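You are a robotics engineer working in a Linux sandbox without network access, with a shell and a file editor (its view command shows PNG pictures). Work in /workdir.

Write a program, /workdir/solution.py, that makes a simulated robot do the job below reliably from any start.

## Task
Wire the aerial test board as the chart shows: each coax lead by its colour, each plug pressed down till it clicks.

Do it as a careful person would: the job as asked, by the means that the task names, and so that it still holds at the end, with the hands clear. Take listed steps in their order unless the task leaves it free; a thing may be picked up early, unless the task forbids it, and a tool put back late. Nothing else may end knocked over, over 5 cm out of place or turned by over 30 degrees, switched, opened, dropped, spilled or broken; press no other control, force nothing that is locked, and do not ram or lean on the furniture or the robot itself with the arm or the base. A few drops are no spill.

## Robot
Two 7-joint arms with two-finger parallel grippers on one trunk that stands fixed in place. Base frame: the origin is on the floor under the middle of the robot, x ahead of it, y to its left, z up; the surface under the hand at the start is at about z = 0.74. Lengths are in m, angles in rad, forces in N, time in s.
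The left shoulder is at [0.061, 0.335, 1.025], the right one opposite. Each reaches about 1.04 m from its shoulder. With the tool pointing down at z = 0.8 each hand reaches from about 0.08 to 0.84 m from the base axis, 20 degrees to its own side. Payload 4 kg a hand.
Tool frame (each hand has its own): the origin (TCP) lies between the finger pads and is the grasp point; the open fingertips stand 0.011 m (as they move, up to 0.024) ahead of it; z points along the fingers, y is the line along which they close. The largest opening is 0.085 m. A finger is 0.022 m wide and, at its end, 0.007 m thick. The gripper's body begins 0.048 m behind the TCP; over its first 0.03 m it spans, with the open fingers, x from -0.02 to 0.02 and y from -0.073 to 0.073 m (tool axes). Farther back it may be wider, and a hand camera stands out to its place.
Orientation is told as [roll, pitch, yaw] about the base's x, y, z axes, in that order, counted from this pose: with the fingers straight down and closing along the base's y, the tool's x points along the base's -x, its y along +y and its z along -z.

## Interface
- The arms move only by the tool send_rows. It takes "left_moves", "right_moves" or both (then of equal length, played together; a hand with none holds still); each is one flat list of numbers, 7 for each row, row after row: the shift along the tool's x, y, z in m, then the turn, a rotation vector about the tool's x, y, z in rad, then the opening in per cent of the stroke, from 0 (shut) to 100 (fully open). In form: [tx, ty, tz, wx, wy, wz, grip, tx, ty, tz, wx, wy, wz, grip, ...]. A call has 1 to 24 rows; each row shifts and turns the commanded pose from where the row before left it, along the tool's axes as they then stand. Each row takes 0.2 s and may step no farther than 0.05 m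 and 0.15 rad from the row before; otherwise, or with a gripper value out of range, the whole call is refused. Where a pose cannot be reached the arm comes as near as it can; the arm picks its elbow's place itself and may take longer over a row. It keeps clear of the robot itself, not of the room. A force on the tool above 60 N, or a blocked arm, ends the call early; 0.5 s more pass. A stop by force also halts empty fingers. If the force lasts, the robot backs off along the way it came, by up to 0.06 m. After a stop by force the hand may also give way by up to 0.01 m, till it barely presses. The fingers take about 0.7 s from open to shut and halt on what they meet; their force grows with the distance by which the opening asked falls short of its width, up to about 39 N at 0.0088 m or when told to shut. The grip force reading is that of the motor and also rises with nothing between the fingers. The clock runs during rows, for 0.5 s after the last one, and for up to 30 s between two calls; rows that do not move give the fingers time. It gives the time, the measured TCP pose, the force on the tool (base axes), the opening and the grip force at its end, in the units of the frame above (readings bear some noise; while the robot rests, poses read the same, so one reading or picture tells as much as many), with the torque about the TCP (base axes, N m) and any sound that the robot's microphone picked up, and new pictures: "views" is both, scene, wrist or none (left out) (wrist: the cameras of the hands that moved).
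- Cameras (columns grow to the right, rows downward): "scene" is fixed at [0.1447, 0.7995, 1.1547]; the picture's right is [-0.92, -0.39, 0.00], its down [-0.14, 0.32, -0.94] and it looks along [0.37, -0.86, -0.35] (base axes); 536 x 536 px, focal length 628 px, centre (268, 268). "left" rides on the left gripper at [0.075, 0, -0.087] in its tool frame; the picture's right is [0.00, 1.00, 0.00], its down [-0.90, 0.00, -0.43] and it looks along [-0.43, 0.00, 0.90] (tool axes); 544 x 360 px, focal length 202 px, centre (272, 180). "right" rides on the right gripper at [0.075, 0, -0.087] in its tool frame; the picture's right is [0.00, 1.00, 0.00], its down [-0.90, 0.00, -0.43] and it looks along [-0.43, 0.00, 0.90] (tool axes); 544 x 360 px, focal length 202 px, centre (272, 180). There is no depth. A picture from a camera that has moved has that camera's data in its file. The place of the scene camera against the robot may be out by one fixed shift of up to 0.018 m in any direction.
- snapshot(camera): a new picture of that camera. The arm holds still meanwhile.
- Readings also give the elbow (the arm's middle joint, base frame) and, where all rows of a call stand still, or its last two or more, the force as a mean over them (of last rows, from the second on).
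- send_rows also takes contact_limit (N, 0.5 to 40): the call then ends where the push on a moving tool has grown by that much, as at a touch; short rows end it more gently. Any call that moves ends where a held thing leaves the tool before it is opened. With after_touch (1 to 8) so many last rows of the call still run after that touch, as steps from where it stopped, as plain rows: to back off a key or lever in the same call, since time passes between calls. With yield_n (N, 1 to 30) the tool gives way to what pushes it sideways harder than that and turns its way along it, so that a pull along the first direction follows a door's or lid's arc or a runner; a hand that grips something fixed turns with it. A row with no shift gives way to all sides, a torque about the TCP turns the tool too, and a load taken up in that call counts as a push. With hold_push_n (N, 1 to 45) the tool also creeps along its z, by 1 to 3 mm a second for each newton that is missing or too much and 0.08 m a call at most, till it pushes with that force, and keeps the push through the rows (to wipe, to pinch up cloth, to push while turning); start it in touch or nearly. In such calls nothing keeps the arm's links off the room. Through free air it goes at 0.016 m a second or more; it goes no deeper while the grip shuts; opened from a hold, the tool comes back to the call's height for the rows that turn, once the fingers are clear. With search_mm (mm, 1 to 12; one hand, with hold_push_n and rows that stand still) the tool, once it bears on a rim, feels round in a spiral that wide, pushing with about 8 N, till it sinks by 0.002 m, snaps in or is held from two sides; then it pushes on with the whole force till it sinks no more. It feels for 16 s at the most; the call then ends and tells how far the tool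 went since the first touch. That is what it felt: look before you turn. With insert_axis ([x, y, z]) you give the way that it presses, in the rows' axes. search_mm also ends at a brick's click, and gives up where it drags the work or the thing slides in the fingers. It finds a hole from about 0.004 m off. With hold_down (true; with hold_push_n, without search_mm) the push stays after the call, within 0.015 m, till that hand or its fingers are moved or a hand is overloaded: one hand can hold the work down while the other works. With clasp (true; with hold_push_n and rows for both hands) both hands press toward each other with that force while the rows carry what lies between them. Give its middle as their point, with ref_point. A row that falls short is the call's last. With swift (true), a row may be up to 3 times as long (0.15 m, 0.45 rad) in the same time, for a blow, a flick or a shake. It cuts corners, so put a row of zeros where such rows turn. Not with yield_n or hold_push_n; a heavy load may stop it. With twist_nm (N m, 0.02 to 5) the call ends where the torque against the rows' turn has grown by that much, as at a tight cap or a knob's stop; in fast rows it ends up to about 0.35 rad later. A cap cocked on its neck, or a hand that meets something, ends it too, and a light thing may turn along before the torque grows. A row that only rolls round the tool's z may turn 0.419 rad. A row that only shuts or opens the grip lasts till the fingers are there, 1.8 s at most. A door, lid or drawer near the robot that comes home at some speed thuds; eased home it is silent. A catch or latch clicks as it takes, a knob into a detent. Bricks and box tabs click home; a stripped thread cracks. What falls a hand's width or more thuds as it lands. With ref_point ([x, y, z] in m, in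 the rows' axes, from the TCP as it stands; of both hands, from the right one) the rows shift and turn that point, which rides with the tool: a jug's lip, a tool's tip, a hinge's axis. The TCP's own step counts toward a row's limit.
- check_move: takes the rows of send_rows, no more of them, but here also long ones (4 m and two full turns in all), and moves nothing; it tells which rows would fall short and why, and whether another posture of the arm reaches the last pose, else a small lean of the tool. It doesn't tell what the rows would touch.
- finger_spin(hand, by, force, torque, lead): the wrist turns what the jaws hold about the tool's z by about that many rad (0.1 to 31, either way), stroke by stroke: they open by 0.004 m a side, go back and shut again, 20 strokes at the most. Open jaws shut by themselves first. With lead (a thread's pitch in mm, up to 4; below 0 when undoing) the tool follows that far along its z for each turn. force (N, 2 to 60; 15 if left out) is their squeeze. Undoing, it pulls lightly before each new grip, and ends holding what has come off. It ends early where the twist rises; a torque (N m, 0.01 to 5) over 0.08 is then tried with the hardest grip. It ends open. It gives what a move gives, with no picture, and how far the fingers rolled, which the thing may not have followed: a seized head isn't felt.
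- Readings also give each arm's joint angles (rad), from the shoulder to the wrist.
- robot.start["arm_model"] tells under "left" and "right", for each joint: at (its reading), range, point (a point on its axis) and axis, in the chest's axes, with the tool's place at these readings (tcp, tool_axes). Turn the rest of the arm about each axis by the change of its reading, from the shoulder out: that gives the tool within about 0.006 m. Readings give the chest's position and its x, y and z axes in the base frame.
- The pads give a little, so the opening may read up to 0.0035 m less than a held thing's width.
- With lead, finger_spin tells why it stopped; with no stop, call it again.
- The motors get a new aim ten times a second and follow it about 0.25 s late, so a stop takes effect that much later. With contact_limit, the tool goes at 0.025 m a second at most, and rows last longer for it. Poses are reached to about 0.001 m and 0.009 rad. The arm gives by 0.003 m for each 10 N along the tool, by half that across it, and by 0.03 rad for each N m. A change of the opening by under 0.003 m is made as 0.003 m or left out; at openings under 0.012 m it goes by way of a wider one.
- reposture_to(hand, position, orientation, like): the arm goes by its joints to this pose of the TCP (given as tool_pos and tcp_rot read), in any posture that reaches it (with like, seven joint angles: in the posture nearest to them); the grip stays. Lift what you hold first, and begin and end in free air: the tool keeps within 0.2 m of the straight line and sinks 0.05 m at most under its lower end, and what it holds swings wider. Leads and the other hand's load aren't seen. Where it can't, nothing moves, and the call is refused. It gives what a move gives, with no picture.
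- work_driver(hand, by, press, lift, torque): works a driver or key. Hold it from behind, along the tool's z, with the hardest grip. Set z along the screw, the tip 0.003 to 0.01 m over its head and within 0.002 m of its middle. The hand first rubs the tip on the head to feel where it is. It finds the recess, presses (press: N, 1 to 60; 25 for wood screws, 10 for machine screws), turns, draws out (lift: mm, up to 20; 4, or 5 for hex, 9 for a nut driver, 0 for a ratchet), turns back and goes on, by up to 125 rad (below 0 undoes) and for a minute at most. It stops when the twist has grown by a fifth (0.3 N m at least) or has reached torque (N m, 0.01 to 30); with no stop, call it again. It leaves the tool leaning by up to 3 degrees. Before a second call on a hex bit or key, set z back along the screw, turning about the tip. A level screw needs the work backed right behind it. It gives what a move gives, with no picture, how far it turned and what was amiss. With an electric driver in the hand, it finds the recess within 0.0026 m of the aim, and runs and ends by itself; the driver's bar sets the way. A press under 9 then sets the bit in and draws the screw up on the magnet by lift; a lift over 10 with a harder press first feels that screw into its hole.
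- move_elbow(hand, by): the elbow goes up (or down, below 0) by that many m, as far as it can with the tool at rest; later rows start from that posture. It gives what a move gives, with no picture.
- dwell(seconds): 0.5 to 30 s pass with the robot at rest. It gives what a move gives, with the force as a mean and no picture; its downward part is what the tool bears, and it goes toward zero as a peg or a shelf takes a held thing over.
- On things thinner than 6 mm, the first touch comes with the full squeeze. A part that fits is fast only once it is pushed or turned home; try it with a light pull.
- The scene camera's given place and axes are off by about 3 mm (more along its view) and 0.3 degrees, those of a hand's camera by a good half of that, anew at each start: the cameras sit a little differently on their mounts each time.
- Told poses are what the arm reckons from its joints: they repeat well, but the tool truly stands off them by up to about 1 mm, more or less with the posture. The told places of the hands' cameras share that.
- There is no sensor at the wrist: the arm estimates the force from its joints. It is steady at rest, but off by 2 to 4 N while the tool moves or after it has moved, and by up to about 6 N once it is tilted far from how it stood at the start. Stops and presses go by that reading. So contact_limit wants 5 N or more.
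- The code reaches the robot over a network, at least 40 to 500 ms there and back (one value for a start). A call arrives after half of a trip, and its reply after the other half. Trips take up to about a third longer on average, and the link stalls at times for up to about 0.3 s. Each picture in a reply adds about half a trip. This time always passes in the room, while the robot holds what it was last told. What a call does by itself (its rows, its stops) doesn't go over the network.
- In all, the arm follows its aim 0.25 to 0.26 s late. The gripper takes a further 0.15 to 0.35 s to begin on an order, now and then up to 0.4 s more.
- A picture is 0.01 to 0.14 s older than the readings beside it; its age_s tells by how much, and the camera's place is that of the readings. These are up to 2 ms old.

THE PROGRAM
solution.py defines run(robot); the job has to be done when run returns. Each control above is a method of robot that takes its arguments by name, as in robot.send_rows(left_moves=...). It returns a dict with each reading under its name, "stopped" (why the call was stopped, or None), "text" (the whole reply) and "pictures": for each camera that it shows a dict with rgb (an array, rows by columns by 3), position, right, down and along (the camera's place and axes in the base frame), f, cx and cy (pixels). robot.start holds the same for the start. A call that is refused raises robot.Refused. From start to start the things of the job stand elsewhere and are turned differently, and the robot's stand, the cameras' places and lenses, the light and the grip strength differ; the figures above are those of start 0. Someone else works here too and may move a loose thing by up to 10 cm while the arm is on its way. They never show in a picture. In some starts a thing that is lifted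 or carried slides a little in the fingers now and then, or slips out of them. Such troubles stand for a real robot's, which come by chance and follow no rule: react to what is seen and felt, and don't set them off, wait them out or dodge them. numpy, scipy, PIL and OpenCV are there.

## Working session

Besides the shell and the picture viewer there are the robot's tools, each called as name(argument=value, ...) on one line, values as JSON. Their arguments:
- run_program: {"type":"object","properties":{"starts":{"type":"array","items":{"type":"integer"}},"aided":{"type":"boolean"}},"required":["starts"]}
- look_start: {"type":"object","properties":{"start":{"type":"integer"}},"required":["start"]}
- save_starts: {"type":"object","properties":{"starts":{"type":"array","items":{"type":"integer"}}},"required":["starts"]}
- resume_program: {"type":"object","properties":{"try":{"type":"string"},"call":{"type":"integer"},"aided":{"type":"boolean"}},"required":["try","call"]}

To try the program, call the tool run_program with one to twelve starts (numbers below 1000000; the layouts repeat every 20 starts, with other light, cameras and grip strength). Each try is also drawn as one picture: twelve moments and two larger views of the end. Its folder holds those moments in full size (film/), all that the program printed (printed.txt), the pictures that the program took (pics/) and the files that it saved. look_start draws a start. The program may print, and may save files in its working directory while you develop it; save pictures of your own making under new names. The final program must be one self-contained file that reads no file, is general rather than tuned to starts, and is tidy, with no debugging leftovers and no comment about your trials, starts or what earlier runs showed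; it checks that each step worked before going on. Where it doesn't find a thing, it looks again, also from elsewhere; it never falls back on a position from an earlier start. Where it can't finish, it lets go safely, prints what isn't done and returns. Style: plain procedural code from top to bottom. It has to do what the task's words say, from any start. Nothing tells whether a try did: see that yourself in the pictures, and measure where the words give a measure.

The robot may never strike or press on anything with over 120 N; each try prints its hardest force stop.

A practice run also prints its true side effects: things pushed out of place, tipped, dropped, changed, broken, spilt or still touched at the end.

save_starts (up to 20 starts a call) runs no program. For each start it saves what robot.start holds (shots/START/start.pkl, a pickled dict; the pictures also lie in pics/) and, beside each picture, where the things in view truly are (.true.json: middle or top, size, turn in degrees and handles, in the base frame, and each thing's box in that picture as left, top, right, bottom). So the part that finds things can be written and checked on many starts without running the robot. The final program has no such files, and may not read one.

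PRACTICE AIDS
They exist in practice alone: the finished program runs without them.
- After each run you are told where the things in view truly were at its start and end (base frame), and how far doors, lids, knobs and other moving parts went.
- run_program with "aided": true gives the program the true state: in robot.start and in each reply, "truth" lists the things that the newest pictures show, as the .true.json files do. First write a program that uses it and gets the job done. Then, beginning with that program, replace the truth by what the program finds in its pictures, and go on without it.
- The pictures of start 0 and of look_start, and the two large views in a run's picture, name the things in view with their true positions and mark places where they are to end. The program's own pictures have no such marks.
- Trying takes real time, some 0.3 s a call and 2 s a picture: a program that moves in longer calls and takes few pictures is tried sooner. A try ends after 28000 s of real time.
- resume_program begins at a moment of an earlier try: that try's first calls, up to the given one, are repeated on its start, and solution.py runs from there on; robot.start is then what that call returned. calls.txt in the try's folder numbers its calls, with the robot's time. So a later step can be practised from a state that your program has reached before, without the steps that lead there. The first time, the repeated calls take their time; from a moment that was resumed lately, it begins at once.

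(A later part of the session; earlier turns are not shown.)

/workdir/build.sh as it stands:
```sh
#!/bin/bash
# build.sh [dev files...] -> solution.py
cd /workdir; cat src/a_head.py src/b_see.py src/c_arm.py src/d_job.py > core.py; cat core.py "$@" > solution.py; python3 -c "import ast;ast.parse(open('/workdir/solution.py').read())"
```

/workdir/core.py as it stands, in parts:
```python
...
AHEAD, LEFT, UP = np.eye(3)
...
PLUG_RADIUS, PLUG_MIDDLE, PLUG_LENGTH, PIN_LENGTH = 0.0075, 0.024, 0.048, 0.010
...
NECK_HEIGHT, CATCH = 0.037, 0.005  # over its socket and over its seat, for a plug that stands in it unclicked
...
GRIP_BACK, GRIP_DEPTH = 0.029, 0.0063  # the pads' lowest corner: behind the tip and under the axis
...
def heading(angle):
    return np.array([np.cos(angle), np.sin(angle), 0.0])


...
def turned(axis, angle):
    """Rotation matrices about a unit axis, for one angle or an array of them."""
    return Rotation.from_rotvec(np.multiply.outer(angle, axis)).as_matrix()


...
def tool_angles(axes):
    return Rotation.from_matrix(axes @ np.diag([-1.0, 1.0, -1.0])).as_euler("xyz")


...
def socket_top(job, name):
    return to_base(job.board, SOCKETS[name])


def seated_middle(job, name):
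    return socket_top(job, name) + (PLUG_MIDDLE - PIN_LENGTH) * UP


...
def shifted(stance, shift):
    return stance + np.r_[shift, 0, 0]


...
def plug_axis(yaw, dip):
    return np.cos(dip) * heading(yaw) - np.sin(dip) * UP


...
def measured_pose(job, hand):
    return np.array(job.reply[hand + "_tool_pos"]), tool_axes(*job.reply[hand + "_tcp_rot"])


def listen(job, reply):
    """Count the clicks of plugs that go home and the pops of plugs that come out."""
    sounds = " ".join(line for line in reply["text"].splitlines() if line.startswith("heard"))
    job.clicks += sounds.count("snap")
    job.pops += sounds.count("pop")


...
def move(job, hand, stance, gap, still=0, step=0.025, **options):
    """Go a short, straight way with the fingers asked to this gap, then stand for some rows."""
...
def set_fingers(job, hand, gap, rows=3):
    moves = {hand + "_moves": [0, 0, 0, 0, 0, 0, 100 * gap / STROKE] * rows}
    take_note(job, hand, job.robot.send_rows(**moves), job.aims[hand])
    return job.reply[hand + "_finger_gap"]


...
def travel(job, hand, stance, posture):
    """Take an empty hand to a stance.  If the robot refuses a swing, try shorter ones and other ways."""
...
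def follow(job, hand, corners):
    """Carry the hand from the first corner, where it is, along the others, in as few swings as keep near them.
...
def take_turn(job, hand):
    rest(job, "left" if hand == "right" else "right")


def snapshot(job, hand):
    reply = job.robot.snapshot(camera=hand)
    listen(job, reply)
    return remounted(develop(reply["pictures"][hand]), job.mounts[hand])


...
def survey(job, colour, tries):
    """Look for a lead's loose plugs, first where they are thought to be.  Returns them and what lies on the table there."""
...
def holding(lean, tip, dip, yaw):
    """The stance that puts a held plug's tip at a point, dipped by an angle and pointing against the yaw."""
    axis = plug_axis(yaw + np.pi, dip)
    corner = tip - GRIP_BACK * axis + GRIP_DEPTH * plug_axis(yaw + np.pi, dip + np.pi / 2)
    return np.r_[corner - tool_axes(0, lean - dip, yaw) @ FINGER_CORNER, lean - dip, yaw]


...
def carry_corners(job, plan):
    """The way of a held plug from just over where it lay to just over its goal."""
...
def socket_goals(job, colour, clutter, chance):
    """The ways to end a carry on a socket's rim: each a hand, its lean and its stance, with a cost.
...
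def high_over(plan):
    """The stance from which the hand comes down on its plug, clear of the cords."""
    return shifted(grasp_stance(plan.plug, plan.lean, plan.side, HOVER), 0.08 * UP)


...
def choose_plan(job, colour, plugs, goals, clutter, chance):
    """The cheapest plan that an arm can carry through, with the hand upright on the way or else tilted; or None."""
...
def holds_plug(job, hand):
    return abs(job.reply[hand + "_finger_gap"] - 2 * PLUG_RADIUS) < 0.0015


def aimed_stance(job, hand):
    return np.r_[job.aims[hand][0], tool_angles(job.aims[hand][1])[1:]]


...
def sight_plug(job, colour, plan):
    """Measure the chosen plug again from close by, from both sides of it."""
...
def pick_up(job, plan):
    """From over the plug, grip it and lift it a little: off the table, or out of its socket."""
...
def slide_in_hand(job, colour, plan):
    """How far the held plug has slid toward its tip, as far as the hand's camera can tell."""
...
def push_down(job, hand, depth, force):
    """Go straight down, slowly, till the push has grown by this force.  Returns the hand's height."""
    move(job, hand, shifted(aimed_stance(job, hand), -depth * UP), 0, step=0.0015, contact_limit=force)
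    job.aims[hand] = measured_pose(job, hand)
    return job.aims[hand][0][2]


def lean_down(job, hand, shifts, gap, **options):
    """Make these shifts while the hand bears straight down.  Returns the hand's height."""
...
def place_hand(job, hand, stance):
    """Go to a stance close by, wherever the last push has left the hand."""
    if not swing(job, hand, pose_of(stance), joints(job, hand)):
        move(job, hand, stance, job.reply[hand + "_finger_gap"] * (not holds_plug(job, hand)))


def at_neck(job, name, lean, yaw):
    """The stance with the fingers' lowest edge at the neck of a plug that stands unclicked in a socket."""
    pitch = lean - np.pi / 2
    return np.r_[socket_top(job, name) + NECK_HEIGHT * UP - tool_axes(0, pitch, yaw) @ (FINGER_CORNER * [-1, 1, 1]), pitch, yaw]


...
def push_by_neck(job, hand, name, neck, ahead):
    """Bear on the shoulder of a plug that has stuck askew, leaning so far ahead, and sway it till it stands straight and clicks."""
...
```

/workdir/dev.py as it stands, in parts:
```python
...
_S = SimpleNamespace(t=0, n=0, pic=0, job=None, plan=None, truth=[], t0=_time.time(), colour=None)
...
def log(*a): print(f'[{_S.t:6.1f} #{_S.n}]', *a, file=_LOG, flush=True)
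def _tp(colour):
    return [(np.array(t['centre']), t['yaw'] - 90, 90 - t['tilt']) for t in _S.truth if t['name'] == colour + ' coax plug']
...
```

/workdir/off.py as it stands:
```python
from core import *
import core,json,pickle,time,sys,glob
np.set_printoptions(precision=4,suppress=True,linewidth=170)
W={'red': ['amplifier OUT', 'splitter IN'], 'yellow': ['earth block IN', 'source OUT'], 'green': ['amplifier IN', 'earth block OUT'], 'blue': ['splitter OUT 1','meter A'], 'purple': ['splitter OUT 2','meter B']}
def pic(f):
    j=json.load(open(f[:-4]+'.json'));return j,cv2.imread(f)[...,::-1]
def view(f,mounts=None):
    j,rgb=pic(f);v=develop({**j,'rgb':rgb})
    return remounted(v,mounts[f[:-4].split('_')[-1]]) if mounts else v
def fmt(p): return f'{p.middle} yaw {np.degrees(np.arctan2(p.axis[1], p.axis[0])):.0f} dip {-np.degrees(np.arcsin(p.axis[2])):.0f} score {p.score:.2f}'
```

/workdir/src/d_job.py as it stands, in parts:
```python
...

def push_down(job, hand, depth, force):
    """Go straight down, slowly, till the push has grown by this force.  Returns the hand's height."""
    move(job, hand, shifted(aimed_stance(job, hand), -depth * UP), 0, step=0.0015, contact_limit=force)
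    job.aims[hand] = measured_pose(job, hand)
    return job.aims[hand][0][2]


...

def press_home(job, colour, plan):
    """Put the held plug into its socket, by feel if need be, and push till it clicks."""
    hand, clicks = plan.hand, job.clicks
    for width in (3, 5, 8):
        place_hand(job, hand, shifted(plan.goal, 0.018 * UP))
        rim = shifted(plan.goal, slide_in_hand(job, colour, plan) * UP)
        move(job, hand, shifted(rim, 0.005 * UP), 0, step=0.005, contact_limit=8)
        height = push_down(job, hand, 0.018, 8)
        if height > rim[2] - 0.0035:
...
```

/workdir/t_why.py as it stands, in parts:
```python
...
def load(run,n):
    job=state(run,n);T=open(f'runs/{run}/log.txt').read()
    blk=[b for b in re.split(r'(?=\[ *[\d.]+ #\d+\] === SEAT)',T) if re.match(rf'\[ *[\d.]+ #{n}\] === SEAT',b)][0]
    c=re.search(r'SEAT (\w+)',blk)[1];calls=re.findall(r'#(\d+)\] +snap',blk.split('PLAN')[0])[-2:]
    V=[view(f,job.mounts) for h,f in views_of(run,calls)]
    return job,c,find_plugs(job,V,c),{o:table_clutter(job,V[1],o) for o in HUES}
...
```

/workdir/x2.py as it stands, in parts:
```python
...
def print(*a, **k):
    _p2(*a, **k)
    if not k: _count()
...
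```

```bash
cd /workdir && ls runs/029_start34/pics | head -8; ls runs/029_start34/pics | wc -l; python3 -c "
import json,glob
f=sorted(glob.glob('runs/029_start34/pics/*.json'))[40];print(f,open(f).read()[:1500])"; cat t_F.py | head -50; cat ds.py | head -40
```

```text
000_left.json
000_left.png
000_right.json
000_right.png
000_scene.json
000_scene.png
005_left.json
005_left.png
242
runs/029_start34/pics/226_left.json {"position": [0.557, 0.3575, 0.9997], "right": [-0.0015, 1.0, -0.002], "down": [0.9019, 0.0022, 0.4319], "along": [0.4319, -0.0011, -0.9019], "f": 202.2, "cx": 272.0, "cy": 180.0, "age_s": 0.018}
import glob,re,sys,numpy as np
A=lambda s:np.array(s.replace(',',' ').split(),float)
rows=[]
for a in sys.argv[1:]:
  for f in sorted(glob.glob(f'runs/{a}*/log.txt')):
    T=open(f).read();print(f[5:16],'snap',len(re.findall('heard.*snap',T)),'pop',len(re.findall('heard.*pop',T)),file=sys.stderr,end='; ')
    for b in re.split(r'(?=\[ *[\d.]+ #\d+\] === SEAT)',T)[1:]:
        if 'SLIDE' not in b or 'PRESSED' not in b: continue
        m=re.findall(r'PLAN (\w)\w+ (.*?) tilt.*?lean (\S+) gyaw \S+ yaw (\S+) gap \S+ land (\w)?',b)[-1];y=np.radians(float(m[3]));R=np.array([[np.cos(y),np.sin(y)],[-np.sin(y),np.cos(y)]])
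        pre,post=b.split('SLIDE')[:2];i=re.search(r'INHAND off \[(.*?)\] dip (\S+)',post);j=re.search(r'INHAND off \[(.*?)\] dip (\S+) want (\S+)',pre);d=re.search(r'first touch: \[(.*?)\]',post);h=re.search(r'HEIGHT.*true \[\w*\(\[(.*?)\]',post)
        s=re.search(r'SIGHT .* dip (\S+) score.*truedip (\S+)',pre)
        rows.append((bool(d),'ROCK_' in post,float(i[2]) if i else np.nan,m[4]=='N'))
        if d or 'ROCK_' in post: print(f[5:16],m[0],m[1][:3],'2nd' if m[4]=='N' else '1st','lean',m[2],'est/true',s and s.groups(),'pick',j and j.groups()[1:],'dip',i and i[2],'went',d and (R@A(d[1])[:2]*1000).round(1),'stuck',h and (R@A(h[1])[:2]*1000).round(1))
r=np.array(rows,float);print(len(r),'F',r[:,0].sum(),'R',r[:,1].sum())
for lo,hi in((89,90),(87,88),(85,86),(0,84)):
    k=(r[:,2]>=lo)&(r[:,2]<=hi);print(lo,hi,k.sum(),r[k,0].sum(),r[k,1].sum(),'second',r[k,3].sum())
from off import *
import re,os
from t_f3 import mounts
def pics(run):
    return [f for f in sorted(glob.glob(run+'/pics/*.png'),key=lambda f:int(os.path.basename(f).split('_')[0])) if not os.path.basename(f).startswith('000')]
def sights(run,key='SIGHT'):
    """(colour, files, true middle, true dip, est middle, yaw, dip)"""
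    P=pics(run);out=[];last=[];colour=None
    for l in open(run+'/log.txt'):
        m=re.search(r'=== SEAT (\w+)',l)
        if m: colour=m[1]
        m=re.search(r'snap (left|right) pic (\d+)',l)
        if m: last=last[-1:]+[P[int(m[2])-1]]
        m=re.search(key+r' .*?\[(.*?)\] yaw (\S+) dip (\S+) score (\S+) ERR \[(.*?)\] dyaw \S+ truedip (\S+)',l)
        if m:
            e=np.array(m[1].split(),float);out.append((colour,list(last),e-np.array(m[5].split(),float)/1000,float(m[6]),e,float(m[2]),float(m[3])))
    return out
```

```bash
cd /workdir && for d in src_017 src_023; do echo "=== $d"; python3 - <<E
s=open('$d/d_job.py').read();i=s.index('def push_down');j=s.index('def ',s.index('def press_home')+5);print(s[i:j])
E
done | cut -c1-170; ls x*.py; head -c 1500 x5.py
```

```text
=== src_017
def push_down(job, hand, depth, force):
    """Go straight down, slowly, till the push has grown by this force.  Returns the hand's height."""
    move(job, hand, shifted(aimed_stance(job, hand), -depth * UP), 0, step=0.0015, contact_limit=force)
    job.aims[hand] = measured_pose(job, hand)
    return job.aims[hand][0][2]


def feel_for_hole(job, hand, width):
    """Feel round for the socket's hole in a spiral of this many mm.  Returns the hand's height."""
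    down = -UP @ job.aims[hand][1]
    reply = job.robot.send_rows(**{hand + "_moves": [0] * 35}, hold_push_n=9, search_mm=width, insert_axis=down.tolist())
    take_note(job, hand, reply, None)
    job.aims[hand] = measured_pose(job, hand)
    return job.aims[hand][0][2]


def rock_in(job, hand):
    """Lean on a plug that has stuck askew and rock it round, so that it passes through the upright."""
    turns = np.linspace(0, 1, 17)
    way = [(0, 0, -depth) for depth in (0, 0.004, 0.008)]
    way += [0.0035 * np.sin(np.pi * turn) * heading(5 * np.pi * turn) - 0.012 * UP for turn in turns] + [(0, 0, -0.004)]
    rows = np.c_[np.diff(way, axis=0) @ job.aims[hand][1], np.zeros((len(way) - 1, 4))]
    take_note(job, hand, job.robot.send_rows(**{hand + "_moves": rows.ravel().tolist()}), None)
    job.aims[hand] = measured_pose(job, hand)


def press_home(job, colour, plan):
    """Put the held plug into its socket, by feel if need be, and push till it clicks."""
    hand, clicks = plan.hand, job.clicks
    for width in (3, 5, 8):
        move(job, hand, shifted(plan.goal, 0.018 * UP), 0, step=0.015)
        rim = shifted(plan.goal, slide_in_hand(job, colour, plan) * UP)
        move(job, hand, shifted(rim, 0.005 * UP), 0, step=0.005, contact_limit=8)
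        height = push_down(job, hand, 0.018, 8)
        if height > rim[2] - 0.0035:
            height = feel_for_hole(job, hand, width)
            move(job, hand, np.r_[(job.aims[hand][0][:2] + rim[:2]) / 2, height - 0.002, rim[3:]], 0)
        if height < rim[2] - 0.002:
            push_down(job, hand, 0.024, 25)
            if job.clicks == clicks:
                rock_in(job, hand)
        if job.clicks > clicks:
            job.seated.add(plan.socket)
            job.bends[plan.socket] = plan.goal[4] + plan.bend
            return
        move(job, hand, shifted(aimed_stance(job, hand), 0.02 * UP), 0, step=0.008)
    raise RuntimeError("the plug did not click")



=== src_023
def push_down(job, hand, depth, force):
    """Go straight down, slowly, till the push has grown by this force.  Returns the hand's height."""
    move(job, hand, shifted(aimed_stance(job, hand), -depth * UP), 0, step=0.0015, contact_limit=force)
    job.aims[hand] = measured_pose(job, hand)
    return job.aims[hand][0][2]


def lean_down(job, hand, shifts, **options):
    """Make these shifts while the hand bears straight down.  Returns the hand's height."""
    axes = job.aims[hand][1]
    rows = np.c_[shifts @ axes, np.zeros((len(shifts), 4))]
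    take_note(job, hand, job.robot.send_rows(**{hand + "_moves": rows.ravel().tolist()}, insert_axis=(-UP @ axes).tolist(), **options), None)
    job.aims[hand] = measured_pose(job, hand)
    return job.aims[hand][0][2]


def place_hand(job, hand, stance):
    """Go to a stance close by, wherever the last push has left the hand."""
    if not swing(job, hand, pose_of(stance), joints(job, hand)):
        move(job, hand, stance, job.reply[hand + "_finger_gap"] * (not holds_plug(job, hand)))


def at_neck(job, name, lean, yaw):
    """The stance with the fingers' lowest edge at the neck of a plug that stands unclicked in a socket."""
    pitch = lean - np.pi / 2
    return np.r_[socket_top(job, name) + NECK_HEIGHT * UP - tool_axes(0, pitch, yaw) @ (FINGER_CORNER * [-1, 1, 1]), pitch, yaw]


def height_in_socket(job, hand, colour, name):
    """How far over its seat the hand's camera sees a plug in a socket, or None."""
    shift, score = plug_shift(snapshot(job, hand), colour, seated_middle(job, name) + CATCH * UP, -UP)
    return CATCH - shift if score > 0.45 else None


def push_by_neck(job, hand, name, neck):
    """Bear on the shoulder of a plug that has stuck askew, and sway it till it stands straight and clicks."""
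    clicks = job.clicks
    place_hand(job, hand, neck)
    if not 0.003 < set_fingers(job, hand, 0, 6) < 0.0135:
        return
    lean_down(job, hand, np.zeros((5, 3)), hold_push_n=24)
    for turn, count in ((2, 3), (0, 6), (1, 1), (2, 6), (3, 2), (0, 6)):
        for _ in range(count):
            if job.clicks == clicks:
                lean_down(job, hand, np.outer([0.001, 0.001, 0], heading(neck[4] + turn * np.pi / 2)), hold_push_n=24)
    if job.clicks > clicks:
        job.raised.pop(name)


def press_home(job, colour, plan):
    """Put the held plug into its socket, by feel if need be, and push till it clicks."""
    hand, clicks = plan.hand, job.clicks
    for width in (3, 5, 8):
        place_hand(job, hand, shifted(plan.goal, 0.018 * UP))
        rim = shifted(plan.goal, slide_in_hand(job, colour, plan) * UP)
        move(job, hand, shifted(rim, 0.005 * UP), 0, step=0.005, contact_limit=8)
        height = push_down(job, hand, 0.018, 8)
        if height > rim[2] - 0.0035:
            height = lean_down(job, hand, np.zeros((5, 3)), hold_push_n=9, search_mm=width)
        if height < rim[2] - 0.002:
            push_down(job, hand, 0.024, 25)
            if job.clicks > clicks:
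                break
            seen = height_in_socket(job, hand, colour, plan.socket)
            if height < rim[2] - 0.0035 if seen is None else seen < CATCH + 0.003:
                break
        move(job, hand, shifted(aimed_stance(job, hand), 0.02 * UP), 0, step=0.008)
    else:
        raise RuntimeError("the plug did not find its socket")
    job.seated.add(plan.socket)
    job.bends[plan.socket] = plan.goal[4] + plan.bend
    if job.clicks == clicks:
        job.raised[plan.socket] = CATCH
        set_fingers(job, hand, 0.023, 5)
        push_by_neck(job, hand, plan.socket, at_neck(job, plan.socket, plan.lean, plan.goal[4]))



x1.py
x2.py
x3.py
x4.py
x5.py
x6.py
def variant(job, plan, V):
    goal = plan.goal
    hanging = np.r_[plan.landing - HANG_AHEAD * heading(goal[4]) - HANG_ASIDE * heading(goal[4] + plan.bend) + HANG_HEIGHT * UP, 0, goal[4]]
    inward = heading(bearing(goal[:3] - plan.landing))
    top = [shifted(hanging, 0.07 * UP), shifted(hanging, -0.03 * UP)]
    end = [shifted(goal, 0.015 * UP), shifted(goal, 0.002 * UP)]
    before = shifted(goal, 0.015 * UP - 0.03 * heading(goal[4]))
    if V == 0: return top + [np.r_[plan.landing + 0.11 * inward + 0.15 * UP, goal[3] / 2, goal[4]], shifted(goal, 0.05 * UP)] + end
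    if V == 1: return top + [np.r_[plan.landing + 0.11 * inward + 0.11 * UP, goal[3] / 2, goal[4]], before] + end
    if V == 2: return top + [np.r_[plan.landing + 0.06 * inward - 0.04 * heading(goal[4]) + 0.10 * UP, 0, goal[4]], np.r_[before[:2], goal[2] + 0.03, 0, goal[4]], before] + end
    if V == 3: return top + [np.r_[plan.landing + 0.06 * inward - 0.04 * heading(goal[4]) + 0.10 * UP, goal[3], goal[4]], before] + end
def wire_board(job):
    dice = np.random.default_rng(int(job.board[0] * 1e6))
    colour = 'yellow' if SIDE > 0 else 'purple'; _S.colour = colour
    for colour in (('yellow', 'red', 'green') if SIDE > 0 else ('purple', 'blue')):
        plugs, clutter = survey(job, colour, 4)
        goals = [g for g in socket_goals(job, colour, clutter, lambda: 0) if g['lean'] > 0.6]
        plan = plugs and choose_plan(job, colour, plugs, goals, clutter, lambda: 0)
        if plan: break
    _S.colour = c
```

```bash
cd /workdir && cat > x7.py <<'E'
def wire_board(job):
    dice = np.random.default_rng(int(job.board[0] * 1e6))
    for colour in (('yellow', 'red') if dice.random() < .5 else ('purple', 'blue')):
        _S.colour = colour
        plugs, clutter = survey(job, colour, 4)
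        plan = plugs and choose_plan(job, colour, plugs, socket_goals(job, colour, clutter, lambda: 0), clutter, lambda: 0)
        if plan: break
    hand, name = plan.hand, plan.socket
    take_turn(job, hand); travel(job, hand, high_over(plan), plan.posture)
    sight_plug(job, colour, plan); corners = carry_corners(job, plan); pick_up(job, plan); follow(job, hand, corners)
    yaw = plan.goal[4]; goal = plan.goal.copy(); Y = turned(UP, yaw); h = heading(yaw); recs = []
    def truth(snap=True):
        if snap: listen(job, job.robot.snapshot(camera=hand))
        T = [p for p in _tp(colour) if np.linalg.norm(p[0] - seated_middle(job, name)) < .045]
        if not T: return None
        c, y, d = T[0]
        return dict(mid=(c - seated_middle(job, name)) @ Y * 1000, axis=plug_axis(np.radians(y), np.radians(d)) @ Y, hand=(measured_pose(job, hand)[0] - goal[:3]) @ Y * 1000,
                    F=np.array(job.reply[hand + '_ft_force']) @ Y, T=np.array(job.reply[hand + '_wrist_torque']) @ Y, n=_S.n, pic=_S.pic, click=job.clicks - clicks, pitch=tool_angles(measured_pose(job, hand)[1])[1] - goal[3])
    for trial in range(24):
        if not holds_plug(job, hand): log('LOST'); break
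        clicks = job.clicks; R = dict(lean=plan.lean, colour=colour, steps=[]); recs.append(R)
        place_hand(job, hand, shifted(goal, 0.018 * UP))
        try: slide = slide_in_hand(job, colour, plan)
        except RuntimeError: slide = 0.01
        R['slide'], R['hover'] = slide, truth(False)
        rim = shifted(goal, slide * UP)
        for width in (3, 5, 8):
            place_hand(job, hand, shifted(rim, 0.005 * UP))
            height = push_down(job, hand, 0.018, 8); R['steps'].append(('touch', truth()))
            if height > rim[2] - 0.0035:
                height = lean_down(job, hand, np.zeros((5, 3)), 0, hold_push_n=9, search_mm=width); R['steps'].append(('search', truth()))
            if height < rim[2] - 0.002 and np.linalg.norm((job.aims[hand][0] - rim[:3])[:2]) < 0.007: break
            move(job, hand, shifted(aimed_stance(job, hand), 0.01 * UP), 0, step=0.008)
        R['bias'] = bias = dice.choice([0, -0.0015, -0.003])
        for off in (0, -0.0025, 0.0025, -0.005, 0.005):
            if job.clicks > clicks: break
            place_hand(job, hand, np.r_[(rim[:3] + (bias + off) * h)[:2], job.aims[hand][0][2], rim[3:]]); R['steps'].append(('shift', truth()))
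            push_down(job, hand, 0.024, 25); R['steps'].append(('push', truth()))
        _pickle.dump(recs, open('recs.pkl', 'wb'))
        set_fingers(job, hand, 0.023, 5)
        if job.clicks == clicks:
            push_by_neck(job, hand, name, at_neck(job, name, plan.lean, yaw), 0.001); set_fingers(job, hand, 0.026, 5); log('NECK', job.clicks - clicks)
        seat = socket_top(job, name) - PIN_LENGTH * UP + (CATCH * UP if job.clicks == job.pops else 0)
        tilt = np.radians(dice.uniform(-6, 6))
        st = holding(plan.lean, seat, np.pi / 2 - tilt, yaw); st[:3] += (GRIP_BACK * -np.sin(tilt) + dice.uniform(-0.002, 0.002)) * h
        place_hand(job, hand, st); set_fingers(job, hand, 0, 6)
        move(job, hand, shifted(st, 0.028 * UP), 0, step=0.006)
    raise SystemExit
E
./build.sh dev.py x7.py; python3 -c "
from core import *
for t in (0,.1): print(holding(.785,np.zeros(3),np.pi/2-t,0), plug_axis(np.pi,np.pi/2-t))"
```

```text
[-1.83109178e-02 -7.71527483e-19  3.80411683e-02 -7.85796327e-01
  0.00000000e+00] [-6.12323400e-17  7.49879891e-33 -1.00000000e+00]
[-1.44216597e-02 -1.12222901e-18  3.96791624e-02 -6.85796327e-01
  0.00000000e+00] [-9.98334166e-02  1.22260674e-17 -9.95004165e-01]
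```

run_program(starts=[0,1,3,7,9,12], aided=true)

```text
start 0: the program ran to its end; ended at 818 s after 418 calls; force stops 0; side effects: rig yellow lead b is still touched; picture: runs/030_start0/film.png
truly, at the start (base frame, m): yellow coax lead middle [0.466, 0.191, 0.743]; yellow coax plug middle [0.365, 0.203, 0.747], turned -84.0 degrees; yellow coax plug middle [0.369, 0.16, 0.747], turned -84.0 degrees; green coax lead middle [0.573, 0.23, 0.743]; green coax plug middle [0.478, 0.194, 0.747], turned -57.0 degrees; green coax plug middle [0.502, 0.157, 0.747], turned -57.0 degrees; red coax lead middle [0.609, 0.338, 0.743]; red coax plug middle [0.527, 0.399, 0.747], turned -114.0 degrees; red coax plug middle [0.51, 0.358, 0.747], turned -114.0 degrees; blue coax lead middle [0.525, -0.473, 0.743]; blue coax plug middle [0.427, -0.446, 0.747], turned -93.0 degrees; blue coax plug middle [0.425, -0.49, 0.747], turned -93.0 degrees; purple coax lead middle [0.454, -0.272, 0.75]; purple coax plug middle [0.354, -0.245, 0.747], turned -65.0 degrees; purple coax plug middle [0.372, -0.285, 0.747], turned -65.0 degrees; wiring chart middle [0.78, -0.071, 0.873], turned -91.0 degrees
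truly, at the end (base frame, m): yellow coax lead middle [0.662, 0.092, 0.856]; yellow coax plug middle [0.592, 0.126, 0.758], turned -127.0 degrees; yellow coax plug middle [0.601, 0.044, 0.839], turned -69.0 degrees; green coax lead middle [0.484, 0.238, 0.743]; green coax plug middle [0.395, 0.179, 0.748], turned -40.0 degrees; green coax plug middle [0.474, 0.128, 0.748], turned -18.0 degrees; red coax lead middle [0.609, 0.338, 0.743]; red coax plug middle [0.527, 0.399, 0.747], turned -114.0 degrees; red coax plug middle [0.51, 0.358, 0.747], turned -114.0 degrees; blue coax lead middle [0.525, -0.473, 0.743]; blue coax plug middle [0.427, -0.446, 0.747], turned -93.0 degrees; blue coax plug middle [0.425, -0.49, 0.747], turned -93.0 degrees; purple coax lead middle [0.454, -0.272, 0.75]; purple coax plug middle [0.354, -0.245, 0.747], turned -65.0 degrees; purple coax plug middle [0.372, -0.285, 0.747], turned -65.0 degrees; wiring chart middle [0.78, -0.071, 0.873], turned -91.0 degrees

start 1: the program ran to its end; ended at 472 s after 294 calls; force stops 0; side effects: rig purple lead a is still touched; picture: runs/030_start1/film.png
truly, at the start (base frame, m): yellow coax lead middle [0.454, 0.316, 0.743]; yellow coax plug middle [0.354, 0.335, 0.747], turned -89.0 degrees; yellow coax plug middle [0.355, 0.292, 0.747], turned -89.0 degrees; green coax lead middle [0.516, 0.19, 0.743]; green coax plug middle [0.44, 0.253, 0.747], turned -124.0 degrees; green coax plug middle [0.415, 0.217, 0.747], turned -124.0 degrees; red coax lead middle [0.479, 0.444, 0.743]; red coax plug middle [0.377, 0.444, 0.747], turned -77.0 degrees; red coax plug middle [0.386, 0.401, 0.747], turned -77.0 degrees; blue coax lead middle [0.387, -0.272, 0.743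]; blue coax plug middle [0.289, -0.243, 0.747], turned -95.0 degrees; blue coax plug middle [0.286, -0.286, 0.747], turned -95.0 degrees; purple coax lead middle [0.516, -0.265, 0.743]; purple coax plug middle [0.415, -0.28, 0.747], turned -68.0 degrees; purple coax plug middle [0.432, -0.32, 0.747], turned -70.0 degrees; wiring chart middle [0.736, -0.088, 0.873], turned -94.0 degrees
truly, at the end (base frame, m): yellow coax lead middle [0.454, 0.316, 0.743]; yellow coax plug middle [0.354, 0.335, 0.747], turned -89.0 degrees; yellow coax plug middle [0.355, 0.292, 0.747], turned -89.0 degrees; green coax lead middle [0.516, 0.19, 0.743]; green coax plug middle [0.44, 0.253, 0.747], turned -124.0 degrees; green coax plug middle [0.415, 0.217, 0.747], turned -124.0 degrees; red coax lead middle [0.479, 0.444, 0.743]; red coax plug middle [0.377, 0.444, 0.747], turned -77.0 degrees; red coax plug middle [0.386, 0.401, 0.747], turned -77.0 degrees; blue coax lead middle [0.387, -0.272, 0.743]; blue coax plug middle [0.289, -0.243, 0.747], turned -95.0 degrees; blue coax plug middle [0.286, -0.286, 0.748], turned -95.0 degrees; purple coax lead middle [0.485, -0.243, 0.833]; purple coax plug middle [0.422, -0.187, 0.805], turned -122.0 degrees; purple coax plug middle [0.412, -0.302, 0.756], turned -50.0 degrees; wiring chart middle [0.736, -0.088, 0.873], turned -94.0 degrees

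start 3: the program ran to its end; ended at 240 s after 112 calls; force stops 0; side effects: none; picture: runs/030_start3/film.png
truly, at the start (base frame, m): yellow coax lead middle [0.445, 0.36, 0.743]; yellow coax plug middle [0.343, 0.365, 0.747], turned -81.0 degrees; yellow coax plug middle [0.351, 0.322, 0.747], turned -81.0 degrees; green coax lead middle [0.539, 0.278, 0.743]; green coax plug middle [0.44, 0.256, 0.747], turned -65.0 degrees; green coax plug middle [0.459, 0.216, 0.747], turned -65.0 degrees; red coax lead middle [0.623, 0.415, 0.743]; red coax plug middle [0.525, 0.444, 0.747], turned -94.0 degrees; red coax plug middle [0.523, 0.4, 0.747], turned -94.0 degrees; blue coax lead middle [0.397, -0.303, 0.743]; blue coax plug middle [0.313, -0.241, 0.747], turned -106.0 degrees; purple coax lead middle [0.58, -0.328, 0.743]; purple coax plug middle [0.493, -0.274, 0.747], turned -109.0 degrees; purple coax plug middle [0.479, -0.316, 0.747], turned -109.0 degrees; wiring chart middle [0.784, 0.045, 0.873], turned -86.0 degrees
truly, at the end (base frame, m): yellow coax lead middle [0.615, 0.196, 0.75]; yellow coax plug middle [0.533, 0.289, 0.751], turned -124.0 degrees; yellow coax plug middle [0.521, 0.14, 0.763], turned -86.0 degrees; green coax lead middle [0.541, 0.275, 0.743]; green coax plug middle [0.44, 0.255, 0.748], turned -68.0 degrees; green coax plug middle [0.459, 0.216, 0.748], turned -65.0 degrees; red coax lead middle [0.623, 0.415, 0.743]; red coax plug middle [0.525, 0.444, 0.747], turned -94.0 degrees; red coax plug middle [0.523, 0.4, 0.747], turned -94.0 degrees; blue coax lead middle [0.397, -0.303, 0.743]; blue coax plug middle [0.313, -0.241, 0.747], turned -106.0 degrees; blue coax plug middle [0.302,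 -0.283, 0.747], turned -106.0 degrees; purple coax lead middle [0.58, -0.328, 0.743]; purple coax plug middle [0.493, -0.274, 0.747], turned -109.0 degrees; purple coax plug middle [0.479, -0.316, 0.747], turned -109.0 degrees; wiring chart middle [0.784, 0.045, 0.873], turned -86.0 degrees

start 7: the program ran to its end; ended at 290 s after 192 calls; force stops 0; side effects: none; picture: runs/030_start7/film.png
truly, at the start (base frame, m): yellow coax lead middle [0.706, 0.278, 0.743]; yellow coax plug middle [0.61, 0.313, 0.747], turned -98.0 degrees; yellow coax plug middle [0.604, 0.27, 0.747], turned -98.0 degrees; green coax lead middle [0.557, 0.182, 0.743]; green coax plug middle [0.479, 0.236, 0.747], turned -125.0 degrees; green coax plug middle [0.453, 0.2, 0.747], turned -125.0 degrees; red coax lead middle [0.508, 0.446, 0.743]; red coax plug middle [0.413, 0.407, 0.747], turned -55.0 degrees; red coax plug middle [0.438, 0.371, 0.747], turned -55.0 degrees; blue coax lead middle [0.623, -0.371, 0.743]; blue coax plug middle [0.524, -0.347, 0.747], turned -91.0 degrees; blue coax plug middle [0.523, -0.391, 0.747], turned -91.0 degrees; purple coax lead middle [0.568, -0.317, 0.745]; purple coax plug middle [0.489, -0.264, 0.747], turned -123.0 degrees; purple coax plug middle [0.465, -0.3, 0.747], turned -123.0 degrees; wiring chart middle [0.857, -0.101, 0.873], turned -95.0 degrees
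truly, at the end (base frame, m): yellow coax lead middle [0.706, 0.278, 0.743]; yellow coax plug middle [0.61, 0.313, 0.747], turned -98.0 degrees; yellow coax plug middle [0.604, 0.27, 0.747], turned -98.0 degrees; green coax lead middle [0.557, 0.182, 0.743]; green coax plug middle [0.479, 0.236, 0.747], turned -125.0 degrees; green coax plug middle [0.453, 0.2, 0.747], turned -125.0 degrees; red coax lead middle [0.508, 0.446, 0.743]; red coax plug middle [0.413, 0.407, 0.747], turned -55.0 degrees; red coax plug middle [0.438, 0.371, 0.747], turned -55.0 degrees; blue coax lead middle [0.624, -0.372, 0.743]; blue coax plug middle [0.524, -0.346, 0.748], turned -93.0 degrees; blue coax plug middle [0.523, -0.391, 0.748], turned -91.0 degrees; purple coax lead middle [0.589, -0.321, 0.749]; purple coax plug middle [0.509, -0.261, 0.752], turned -123.0 degrees; purple coax plug middle [0.485, -0.353, 0.748], turned -100.0 degrees; wiring chart middle [0.857, -0.101, 0.873], turned -95.0 degrees

start 9: the program ran to its end; ended at 654 s after 384 calls; force stops 0; side effects: rig purple lead a is still touched; picture: runs/030_start9/film.png
truly, at the start (base frame, m): yellow coax lead middle [0.34, 0.295, 0.745]; yellow coax plug middle [0.262, 0.359, 0.747], turned -118.0 degrees; yellow coax plug middle [0.245, 0.327, 0.747], turned -119.0 degrees; green coax lead middle [0.364, 0.239, 0.745]; green coax plug middle [0.269, 0.209, 0.747], turned -61.0 degrees; green coax plug middle [0.28, 0.183, 0.747], turned -66.0 degrees; red coax lead middle [0.413, 0.412, 0.743]; red coax plug middle [0.317, 0.447, 0.747], turned -97.0 degrees; red coax plug middle [0.311, 0.403, 0.747], turned -97.0 degrees; blue coax lead middle [0.336, -0.441, 0.743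]; blue coax plug middle [0.266, -0.367, 0.747], turned -124.0 degrees; blue coax plug middle [0.241, -0.404, 0.747], turned -124.0 degrees; purple coax lead middle [0.474, -0.302, 0.743]; purple coax plug middle [0.376, -0.276, 0.747], turned -92.0 degrees; purple coax plug middle [0.374, -0.32, 0.747], turned -92.0 degrees; wiring chart middle [0.748, -0.083, 0.873], turned -83.0 degrees
truly, at the end (base frame, m): yellow coax lead middle [0.34, 0.295, 0.745]; yellow coax plug middle [0.262, 0.359, 0.747], turned -118.0 degrees; yellow coax plug middle [0.245, 0.327, 0.747], turned -119.0 degrees; green coax lead middle [0.364, 0.239, 0.745]; green coax plug middle [0.269, 0.209, 0.747], turned -61.0 degrees; green coax plug middle [0.28, 0.183, 0.747], turned -66.0 degrees; red coax lead middle [0.413, 0.412, 0.743]; red coax plug middle [0.317, 0.447, 0.747], turned -97.0 degrees; red coax plug middle [0.311, 0.403, 0.747], turned -97.0 degrees; blue coax lead middle [0.336, -0.441, 0.743]; blue coax plug middle [0.265, -0.367, 0.748], turned -125.0 degrees; blue coax plug middle [0.241, -0.404, 0.747], turned -124.0 degrees; purple coax lead middle [0.434, -0.234, 0.843]; purple coax plug middle [0.371, -0.185, 0.822], turned -124.0 degrees; purple coax plug middle [0.362, -0.268, 0.756], turned -58.0 degrees; wiring chart middle [0.748, -0.083, 0.873], turned -83.0 degrees

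start 12: the program ran to its end; ended at 680 s after 415 calls; force stops 0; side effects: rig purple lead a is still touched; picture: runs/030_start12/film.png
truly, at the start (base frame, m): yellow coax lead middle [0.534, 0.182, 0.743]; yellow coax plug middle [0.435, 0.206, 0.747], turned -91.0 degrees; yellow coax plug middle [0.434, 0.162, 0.747], turned -91.0 degrees; green coax lead middle [0.661, 0.138, 0.743]; green coax plug middle [0.569, 0.18, 0.747], turned -102.0 degrees; green coax plug middle [0.558, 0.137, 0.747], turned -101.0 degrees; red coax lead middle [0.51, 0.324, 0.743]; red coax plug middle [0.408, 0.314, 0.747], turned -71.0 degrees; red coax plug middle [0.422, 0.272, 0.747], turned -71.0 degrees; blue coax lead middle [0.527, -0.39, 0.745]; blue coax plug middle [0.428, -0.408, 0.748], turned -68.0 degrees; blue coax plug middle [0.444, -0.452, 0.747], turned -65.0 degrees; purple coax lead middle [0.492, -0.338, 0.745]; purple coax plug middle [0.417, -0.272, 0.747], turned -119.0 degrees; purple coax plug middle [0.394, -0.307, 0.747], turned -119.0 degrees
truly, at the end (base frame, m): yellow coax lead middle [0.534, 0.182, 0.743]; yellow coax plug middle [0.435, 0.206, 0.747], turned -91.0 degrees; yellow coax plug middle [0.434, 0.162, 0.747], turned -91.0 degrees; green coax lead middle [0.661, 0.138, 0.743]; green coax plug middle [0.569, 0.18, 0.747], turned -102.0 degrees; green coax plug middle [0.558, 0.137, 0.747], turned -101.0 degrees; red coax lead middle [0.51, 0.324, 0.743]; red coax plug middle [0.408, 0.314, 0.747], turned -71.0 degrees; red coax plug middle [0.422, 0.272, 0.747], turned -71.0 degrees; blue coax lead middle [0.508, -0.318, 0.748]; blue coax plug middle [0.426, -0.382, 0.748], turned -40.0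 degrees; blue coax plug middle [0.469, -0.412, 0.748], turned -37.0 degrees; purple coax lead middle [0.585, -0.287, 0.831]; purple coax plug middle [0.52, -0.235, 0.822], turned -107.0 degrees; purple coax plug middle [0.52, -0.366, 0.752], turned -45.0 degrees; wiring chart middle [0.921, -0.172, 0.873], turned -92.0 degrees
```

```bash
cd /workdir && cat > t_ins.py <<'E'
import pickle,glob,sys,numpy as np
def tx(t):  # tilt (top ahead +), tip x, tip y, grip x
    a=t['axis'];return np.degrees(np.arcsin(-a[0])),t['mid'][0]+24*a[0],t['mid'][1]+24*a[1],t['mid'][0]-5*a[0]
if __name__=='__main__':
  for f in sorted(glob.glob(f'runs/{sys.argv[1]}*/recs.pkl')):
    print(f)
    for R in pickle.load(open(f,'rb')):
        if not R['hover']: continue
        o='t%+3.0f tip%+4.1f,%+4.1f g%+4.1f s%+.0f b%+.1f|'%(*tx(R['hover']),R['slide']*1000,R['bias']*1000)
        for k,t in R['steps']:
            if not t: o+=' gone';continue
            o+=' %s%s(%+.0f %+.0f z%.0f)'%(k[0] if k!='search' else 'F','*' if t['click'] else '',tx(t)[0],tx(t)[1],t['mid'][2]) if not t['click'] else ' *'
        print(o)
E
python3 t_ins.py 030 | cut -c1-200 | head -90
```

```text
runs/030_start0/recs.pkl
t +1 tip-0.0,+0.1 g+0.5 s+0 b-1.5| t(+1 -1 z5) s(+1 -0 z6) *
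t +2 tip-1.3,+0.6 g-0.3 s+1 b-3.0| t(+2 -0 z10) F(+5 -0 z5) s(+4 -1 z5) *
t +2 tip+0.4,-0.3 g+1.4 s+0 b-3.0| t(+3 -1 z7) F(+5 -1 z5) s(+4 +0 z5) *
t +1 tip-2.2,+0.3 g-1.7 s+0 b-1.5| t(+1 -1 z6) s(+1 -1 z6) *
t +1 tip-0.0,+0.1 g+0.5 s+0 b-1.5| t(+1 -1 z6) s(+1 -1 z6) *
t +4 tip-2.6,-0.1 g-0.6 s+0 b+0.0| t(+4 -3 z10) F(+3 -0 z6) s(+4 -1 z6) *
t +8 tip-4.3,+0.1 g-0.3 s+0 b+0.0| t(+7 -5 z10) F(+2 -9 z10) t(+1 -1 z5) s(+1 -1 z5) *
t +2 tip-0.4,+0.2 g+0.6 s-0 b-1.5| t(+2 +0 z10) F(+4 -0 z5) s(+4 +0 z5) *
t +1 tip-0.0,+0.2 g+0.5 s-1 b+0.0| t(+1 -1 z5) s(+1 -1 z5) *
t +4 tip-2.6,-0.0 g-0.6 s+0 b+0.0| t(+4 -3 z10) F(+7 -0 z6) s(+8 -1 z6) p(+7 -1 z5) s(+5 -0 z5) *
t +2 tip-1.3,+0.7 g-0.3 s+0 b-3.0| t(+2 -0 z6) s(+1 -0 z6) *
t +3 tip-0.8,+0.2 g+0.7 s+0 b-1.5| t(+3 -1 z10) F(+1 -0 z5) s(+4 -1 z5) *
t +5 tip-3.0,+0.0 g-0.5 s+1 b-1.5| t(+5 -3 z10) F(+5 -1 z6) s(+6 -1 z7) *
t +2 tip-1.8,-0.2 g-0.8 s+0 b-1.5| t(+1 -1 z5) s(+1 -1 z5) *
t +3 tip-2.2,-0.1 g-0.7 s+0 b-1.5| t(+2 -3 z6) s(+2 -3 z6) *
t +5 tip-1.7,+0.4 g+0.8 s+0 b+0.0| t(+4 +0 z6) s(+4 +0 z6) p(+6 -1 z4) s(+4 +0 z4) *
t +2 tip-0.4,+0.2 g+0.6 s+0 b+0.0| t(+2 -0 z6) s(+2 -0 z6) *
t +2 tip+0.4,-0.3 g+1.4 s+0 b+0.0| t(+3 +0 z10) F(+9 -8 z5) s(+1 -1 z6) p(+8 -1 z4) s(+7 -1 z4) p(+6 -1 z4) s(+7 -1 z4) p(+8 -2 z4) s(+4 -1 z5) *
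t +2 tip-0.4,+0.2 g+0.6 s-0 b-1.5| t(+2 -0 z10) F(+5 -1 z5) s(+5 -0 z5) p(+5 -0 z4) s(+1 -1 z5) *
t +1 tip+0.9,-0.3 g+1.4 s+1 b+0.0| t(+2 -0 z10) F(+1 -1 z4) s(+3 -1 z4) p(+7 -1 z4) s(+5 -0 z4) *
t +2 tip-1.8,-0.2 g-0.8 s+0 b-1.5| t(+1 -1 z6) s(+1 -1 z6) *
t +2 tip-0.4,+0.2 g+0.6 s+1 b+0.0| t(+1 -1 z10) F(+3 -3 z4) s(+2 -2 z4) *
t +1 tip-1.4,-0.2 g-0.9 s+0 b+0.0| t(+1 -3 z10) F(+1 -1 z5) s(+1 -1 z5) *
t +1 tip-0.0,+0.2 g+0.5 s-0 b-3.0| t(+1 -1 z6) s(+1 -1 z6) *
runs/030_start1/recs.pkl
t +1 tip-0.2,+0.4 g+0.3 s-3 b+0.0| t(+1 -0 z6) F(+2 -1 z4) s(+0 +0 z4) *
t +1 tip-1.6,+0.3 g-1.1 s-0 b-1.5| t(+3 -2 z6) s(+2 -2 z6) *
t +5 tip-2.5,-0.5 g-0.0 s-0 b-1.5| t(+5 -3 z10) F(+6 -0 z6) s(+6 -0 z6) *
t +2 tip-0.6,+0.3 g+0.4 s-0 b-1.5| t(+1 -1 z5) s(+2 -2 z5) *
t +1 tip-0.2,+0.3 g+0.3 s+0 b-1.5| t(+1 -0 z5) s(+1 -0 z5) *
t +3 tip-0.3,-0.5 g+1.2 s+0 b+0.0| t(+3 +0 z5) s(+3 +0 z5) *
t +0 tip+1.7,+0.4 g+1.7 s-1 b+0.0| t(+1 +1 z10) F(+4 +0 z5) s(+4 +0 z5) *
t +3 tip+0.4,-1.2 g+1.9 s-1 b+0.0| t(+3 -0 z6) s(+3 -0 z6) *
t +9 tip-2.1,-0.1 g+2.4 s+0 b-3.0| t(+9 -2 z9) F(+5 -0 z5) s(+4 +0 z5) *
t +4 tip-2.8,+0.1 g-0.8 s-1 b-1.5| t(+4 -3 z10) F(+3 -0 z5) s(+3 +0 z6) *
t +4 tip+0.0,+0.1 g+2.0 s-2 b+0.0| t(+4 +0 z10) F(+5 -4 z5) s(+5 -4 z6) *
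t +1 tip-0.2,+0.3 g+0.3 s+0 b-1.5| t(+1 -0 z6) F(+6 -1 z5) s(+5 -0 z5) *
t +3 tip-1.0,+0.1 g+0.5 s-0 b+0.0| t(+2 +0 z5) s(+2 +0 z5) *
t +1 tip+1.3,+0.3 g+1.8 s-0 b-1.5| t(+1 +1 z10) F(+2 -1 z5) s(+2 +0 z5) *
t +1 tip-0.2,+0.3 g+0.3 s-0 b-3.0| t(+1 -0 z5) s(+1 -0 z5) *
t +5 tip-2.5,-0.7 g-0.0 s-0 b-1.5| t(+3 -2 z5) s(+3 -2 z5) *
t +1 tip-0.9,-0.4 g-0.4 s-0 b+0.0| t(+1 -0 z6) s(+1 -1 z6) *
t +4 tip-1.4,+0.0 g+0.6 s-0 b-3.0| t(+2 +0 z6) s(+1 -0 z6) *
runs/030_start12/recs.pkl
t +1 tip-0.1,-0.5 g+0.4 s-2 b-3.0| t(+0 +0 z5) s(+0 +0 z6) *
t +3 tip-0.2,+0.1 g+1.3 s+0 b-3.0| t(+4 -1 z10) F(+5 -4 z6) s(+4 -3 z6) *
t +3 tip-0.2,-1.4 g+1.3 s+0 b-1.5| t(+3 -0 z5) s(+2 +0 z6) *
t +4 tip-1.3,-0.8 g+0.7 s+0 b-3.0| t(+3 +1 z5) s(+1 -0 z6) *
t +1 tip-0.1,-0.6 g+0.4 s+0 b-3.0| t(+2 -0 z5) s(+1 -0 z6) *
t +1 tip-0.1,-0.6 g+0.4 s+0 b-1.5| t(+1 -0 z5) s(+1 -0 z5) *
t +3 tip-0.9,-0.7 g+0.6 s+1 b+0.0| t(+1 -1 z5) s(+1 -1 z5) *
t +2 tip+0.9,-0.6 g+1.9 s+0 b-3.0| t(+3 +1 z5) s(+2 +1 z5) *
t +6 tip-5.0,-0.8 g-2.0 s+0 b-1.5| t(+6 -4 z10) F(+7 +0 z6) s(+5 +0 z6) *
t +7 tip-1.8,-0.2 g+1.7 s+0 b+0.0| t(+8 -2 z9) F(+3 -2 z6) s(+3 -0 z6) *
t +8 tip-2.9,-1.1 g+1.0 s+0 b-1.5| t(+8 -3 z10) F(+2 +0 z6) s(+3 +1 z6) *
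t +1 tip+0.7,-1.3 g+1.2 s+1 b-3.0| t(+0 +0 z6) s(+0 +0 z6) *
t +5 tip-1.7,-1.0 g+0.8 s+0 b-3.0| t(+5 -2 z10) F(+11 +1 z6) s(+1 -0 z7) *
t +2 tip-0.4,-0.8 g+0.5 s+1 b+0.0| t(+1 -1 z5) s(+1 -1 z5) *
t +2 tip+1.0,-0.8 g+1.9 s+0 b-1.5| t(+3 +1 z10) F(+6 -5 z6) s(+4 -4 z7) *
t +2 tip+0.3,-1.6 g+1.2 s+1 b-1.5| t(+1 -0 z5) s(+1 -0 z6) *
t +4 tip-0.4,-0.6 g+1.4 s+0 b-3.0| t(+4 -1 z10) F(+4 -4 z6) s(+3 -3 z6) *
t +1 tip-0.0,-0.7 g+0.4 s+0 b+0.0| t(+1 -0 z5) s(+1 -0 z5) *
t +4 tip-1.5,-1.5 g+0.7 s+0 b+0.0| t(+3 +1 z6) s(+3 +1 z6) *
t +1 tip+2.1,+0.0 g+2.6 s+0 b+0.0| t(+1 +2 z10) F(+4 -4 z6) s(+1 -0 z6) p(+7 +0 z5) s(+6 +1 z5) p(+5 -0 z4) s(+6 +1 z4) p(+6 +1 z4) s(+3 +0 z5) p(+3 +1 z3) s(+3 +0 z3) p(+3 +1 z3)
t +2 tip+1.0,-0.9 g+1.9 s+0 b-1.5| t(+4 +1 z6) s(+4 +1 z6) p(+5 +0 z4) s(+3 +1 z4) p(+2 +0 z4) s(+3 +0 z4) p(+3 +1 z4) s(+0 +0 z4) p(+1 -0 z4) s(+2 +0 z4) p(+2 +0 z4)
t +5 tip-1.1,-2.5 g+1.5 s+2 b-3.0| t(+3 +0 z6) s(+1 -0 z6) *
t +3 tip-0.0,-1.8 g+1.3 s+1 b+0.0| t(+3 +1 z5) s(+3 +0 z5) *
t +1 tip+2.1,-1.4 g+2.6 s+1 b-1.5| t(+4 +1 z6) s(+4 -0 z6) *
runs/030_start3/recs.pkl
t +5 tip-1.0,-0.3 g+1.5 s+2 b-1.5| t(+7 -2 z10) F(+7 -0 z5) s(+4 -0 z5) *
t +3 tip-1.1,+0.1 g+0.4 s+2 b+0.0| t(+1 -0 z9) F(+1 -0 z4) s(+1 -0 z5) *
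t +5 tip-1.9,-0.2 g+0.6 s+1 b+0.0| t(+5 -2 z10) F(+17 -6 z10) s(+17 -7 z10) p(+30 -6 z8) s(+32 -14 z8) p(+37 -16 z1) s(+38 -17 z2) p(+54 -16 z0) s(+55 -24 z0) p(+54 -24 z-2) s(+56 -17 z0) p(+56 -16 z1
runs/030_start7/recs.pkl
t +1 tip-1.3,-0.1 g-0.8 s-2 b-3.0| t(+1 -1 z5) s(+0 -0 z5) *
t +2 tip+0.4,-0.8 g+1.4 s+0 b+0.0| t(+2 -0 z10) F(+2 -2 z5) s(+1 -1 z5) *
t +2 tip-0.3,-0.1 g+0.7 s+0 b-3.0| t(+1 +0 z6) s(+1 +0 z6) *
t +5 tip-1.5,-0.2 g+1.0 s+0 b-1.5| t(+4 -0 z6) s(+4 -0 z6) *
t +7 tip-3.1,+0.5 g+0.4 s+0 b+0.0| t(+7 -4 z10) F(+4 -1 z6) s(+5 -1 z6) *
t +9 tip-1.1,-1.1 g+3.4 s+0 b+0.0| t(+8 +0 z7) s(+8 +0 z7) p(+10 -1 z5) s(+9 -0 z6) p(+8 -1 z5) s(+8 +0 z5) p(+10 -1 z5) s(+3 -1 z6) *
t +1 tip+0.1,-0.1 g+0.6 s+0 b+0.0| t(+2 -0 z6) s(+2 -0 z6) *
t +1 tip+0.1,-0.1 g+0.6 s+10 b+0.0| t(+2 -0 z6) gone gone gone gone gone gone gone gone gone gone gone gone
runs/030_start9/recs.pkl
t +1 tip-1.0,+0.3 g-0.5 s-2 b+0.0| t(+0 +0 z5) s(+0 +0 z5) *
t +5 tip-3.4,-0.4 g-0.9 s+0 b-1.5| t(+5 -3 z10) F(+7 +0 z7) s(+2 -0 z8) *
t +1 tip+1.8,+0.3 g+2.3 s+0 b-3.0| t(+1 +2 z10) F(+3 -1 z5) s(+2 -0 z5) *
t +4 tip-2.3,+0.1 g-0.2 s+0 b-1.5| t(+4 -2 z10) F(+5 +0 z6) s(+5 +0 z6) *
t +4 tip+1.3,-0.6 g+3.3 s+0 b+0.0| t(+4 +1 z10) F(+2 -1 z5) s(+0 +0 z5) *
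t +4 tip-1.5,-0.7 g+0.5 s-0 b+0.0| t(+5 -2 z10) F(+5 +0 z5) s(+6 +0 z5) *
t +4 tip+1.3,-0.7 g+3.3 s+0 b-1.5| t(+6 +0 z6) s(+6 +0 z6) *
```

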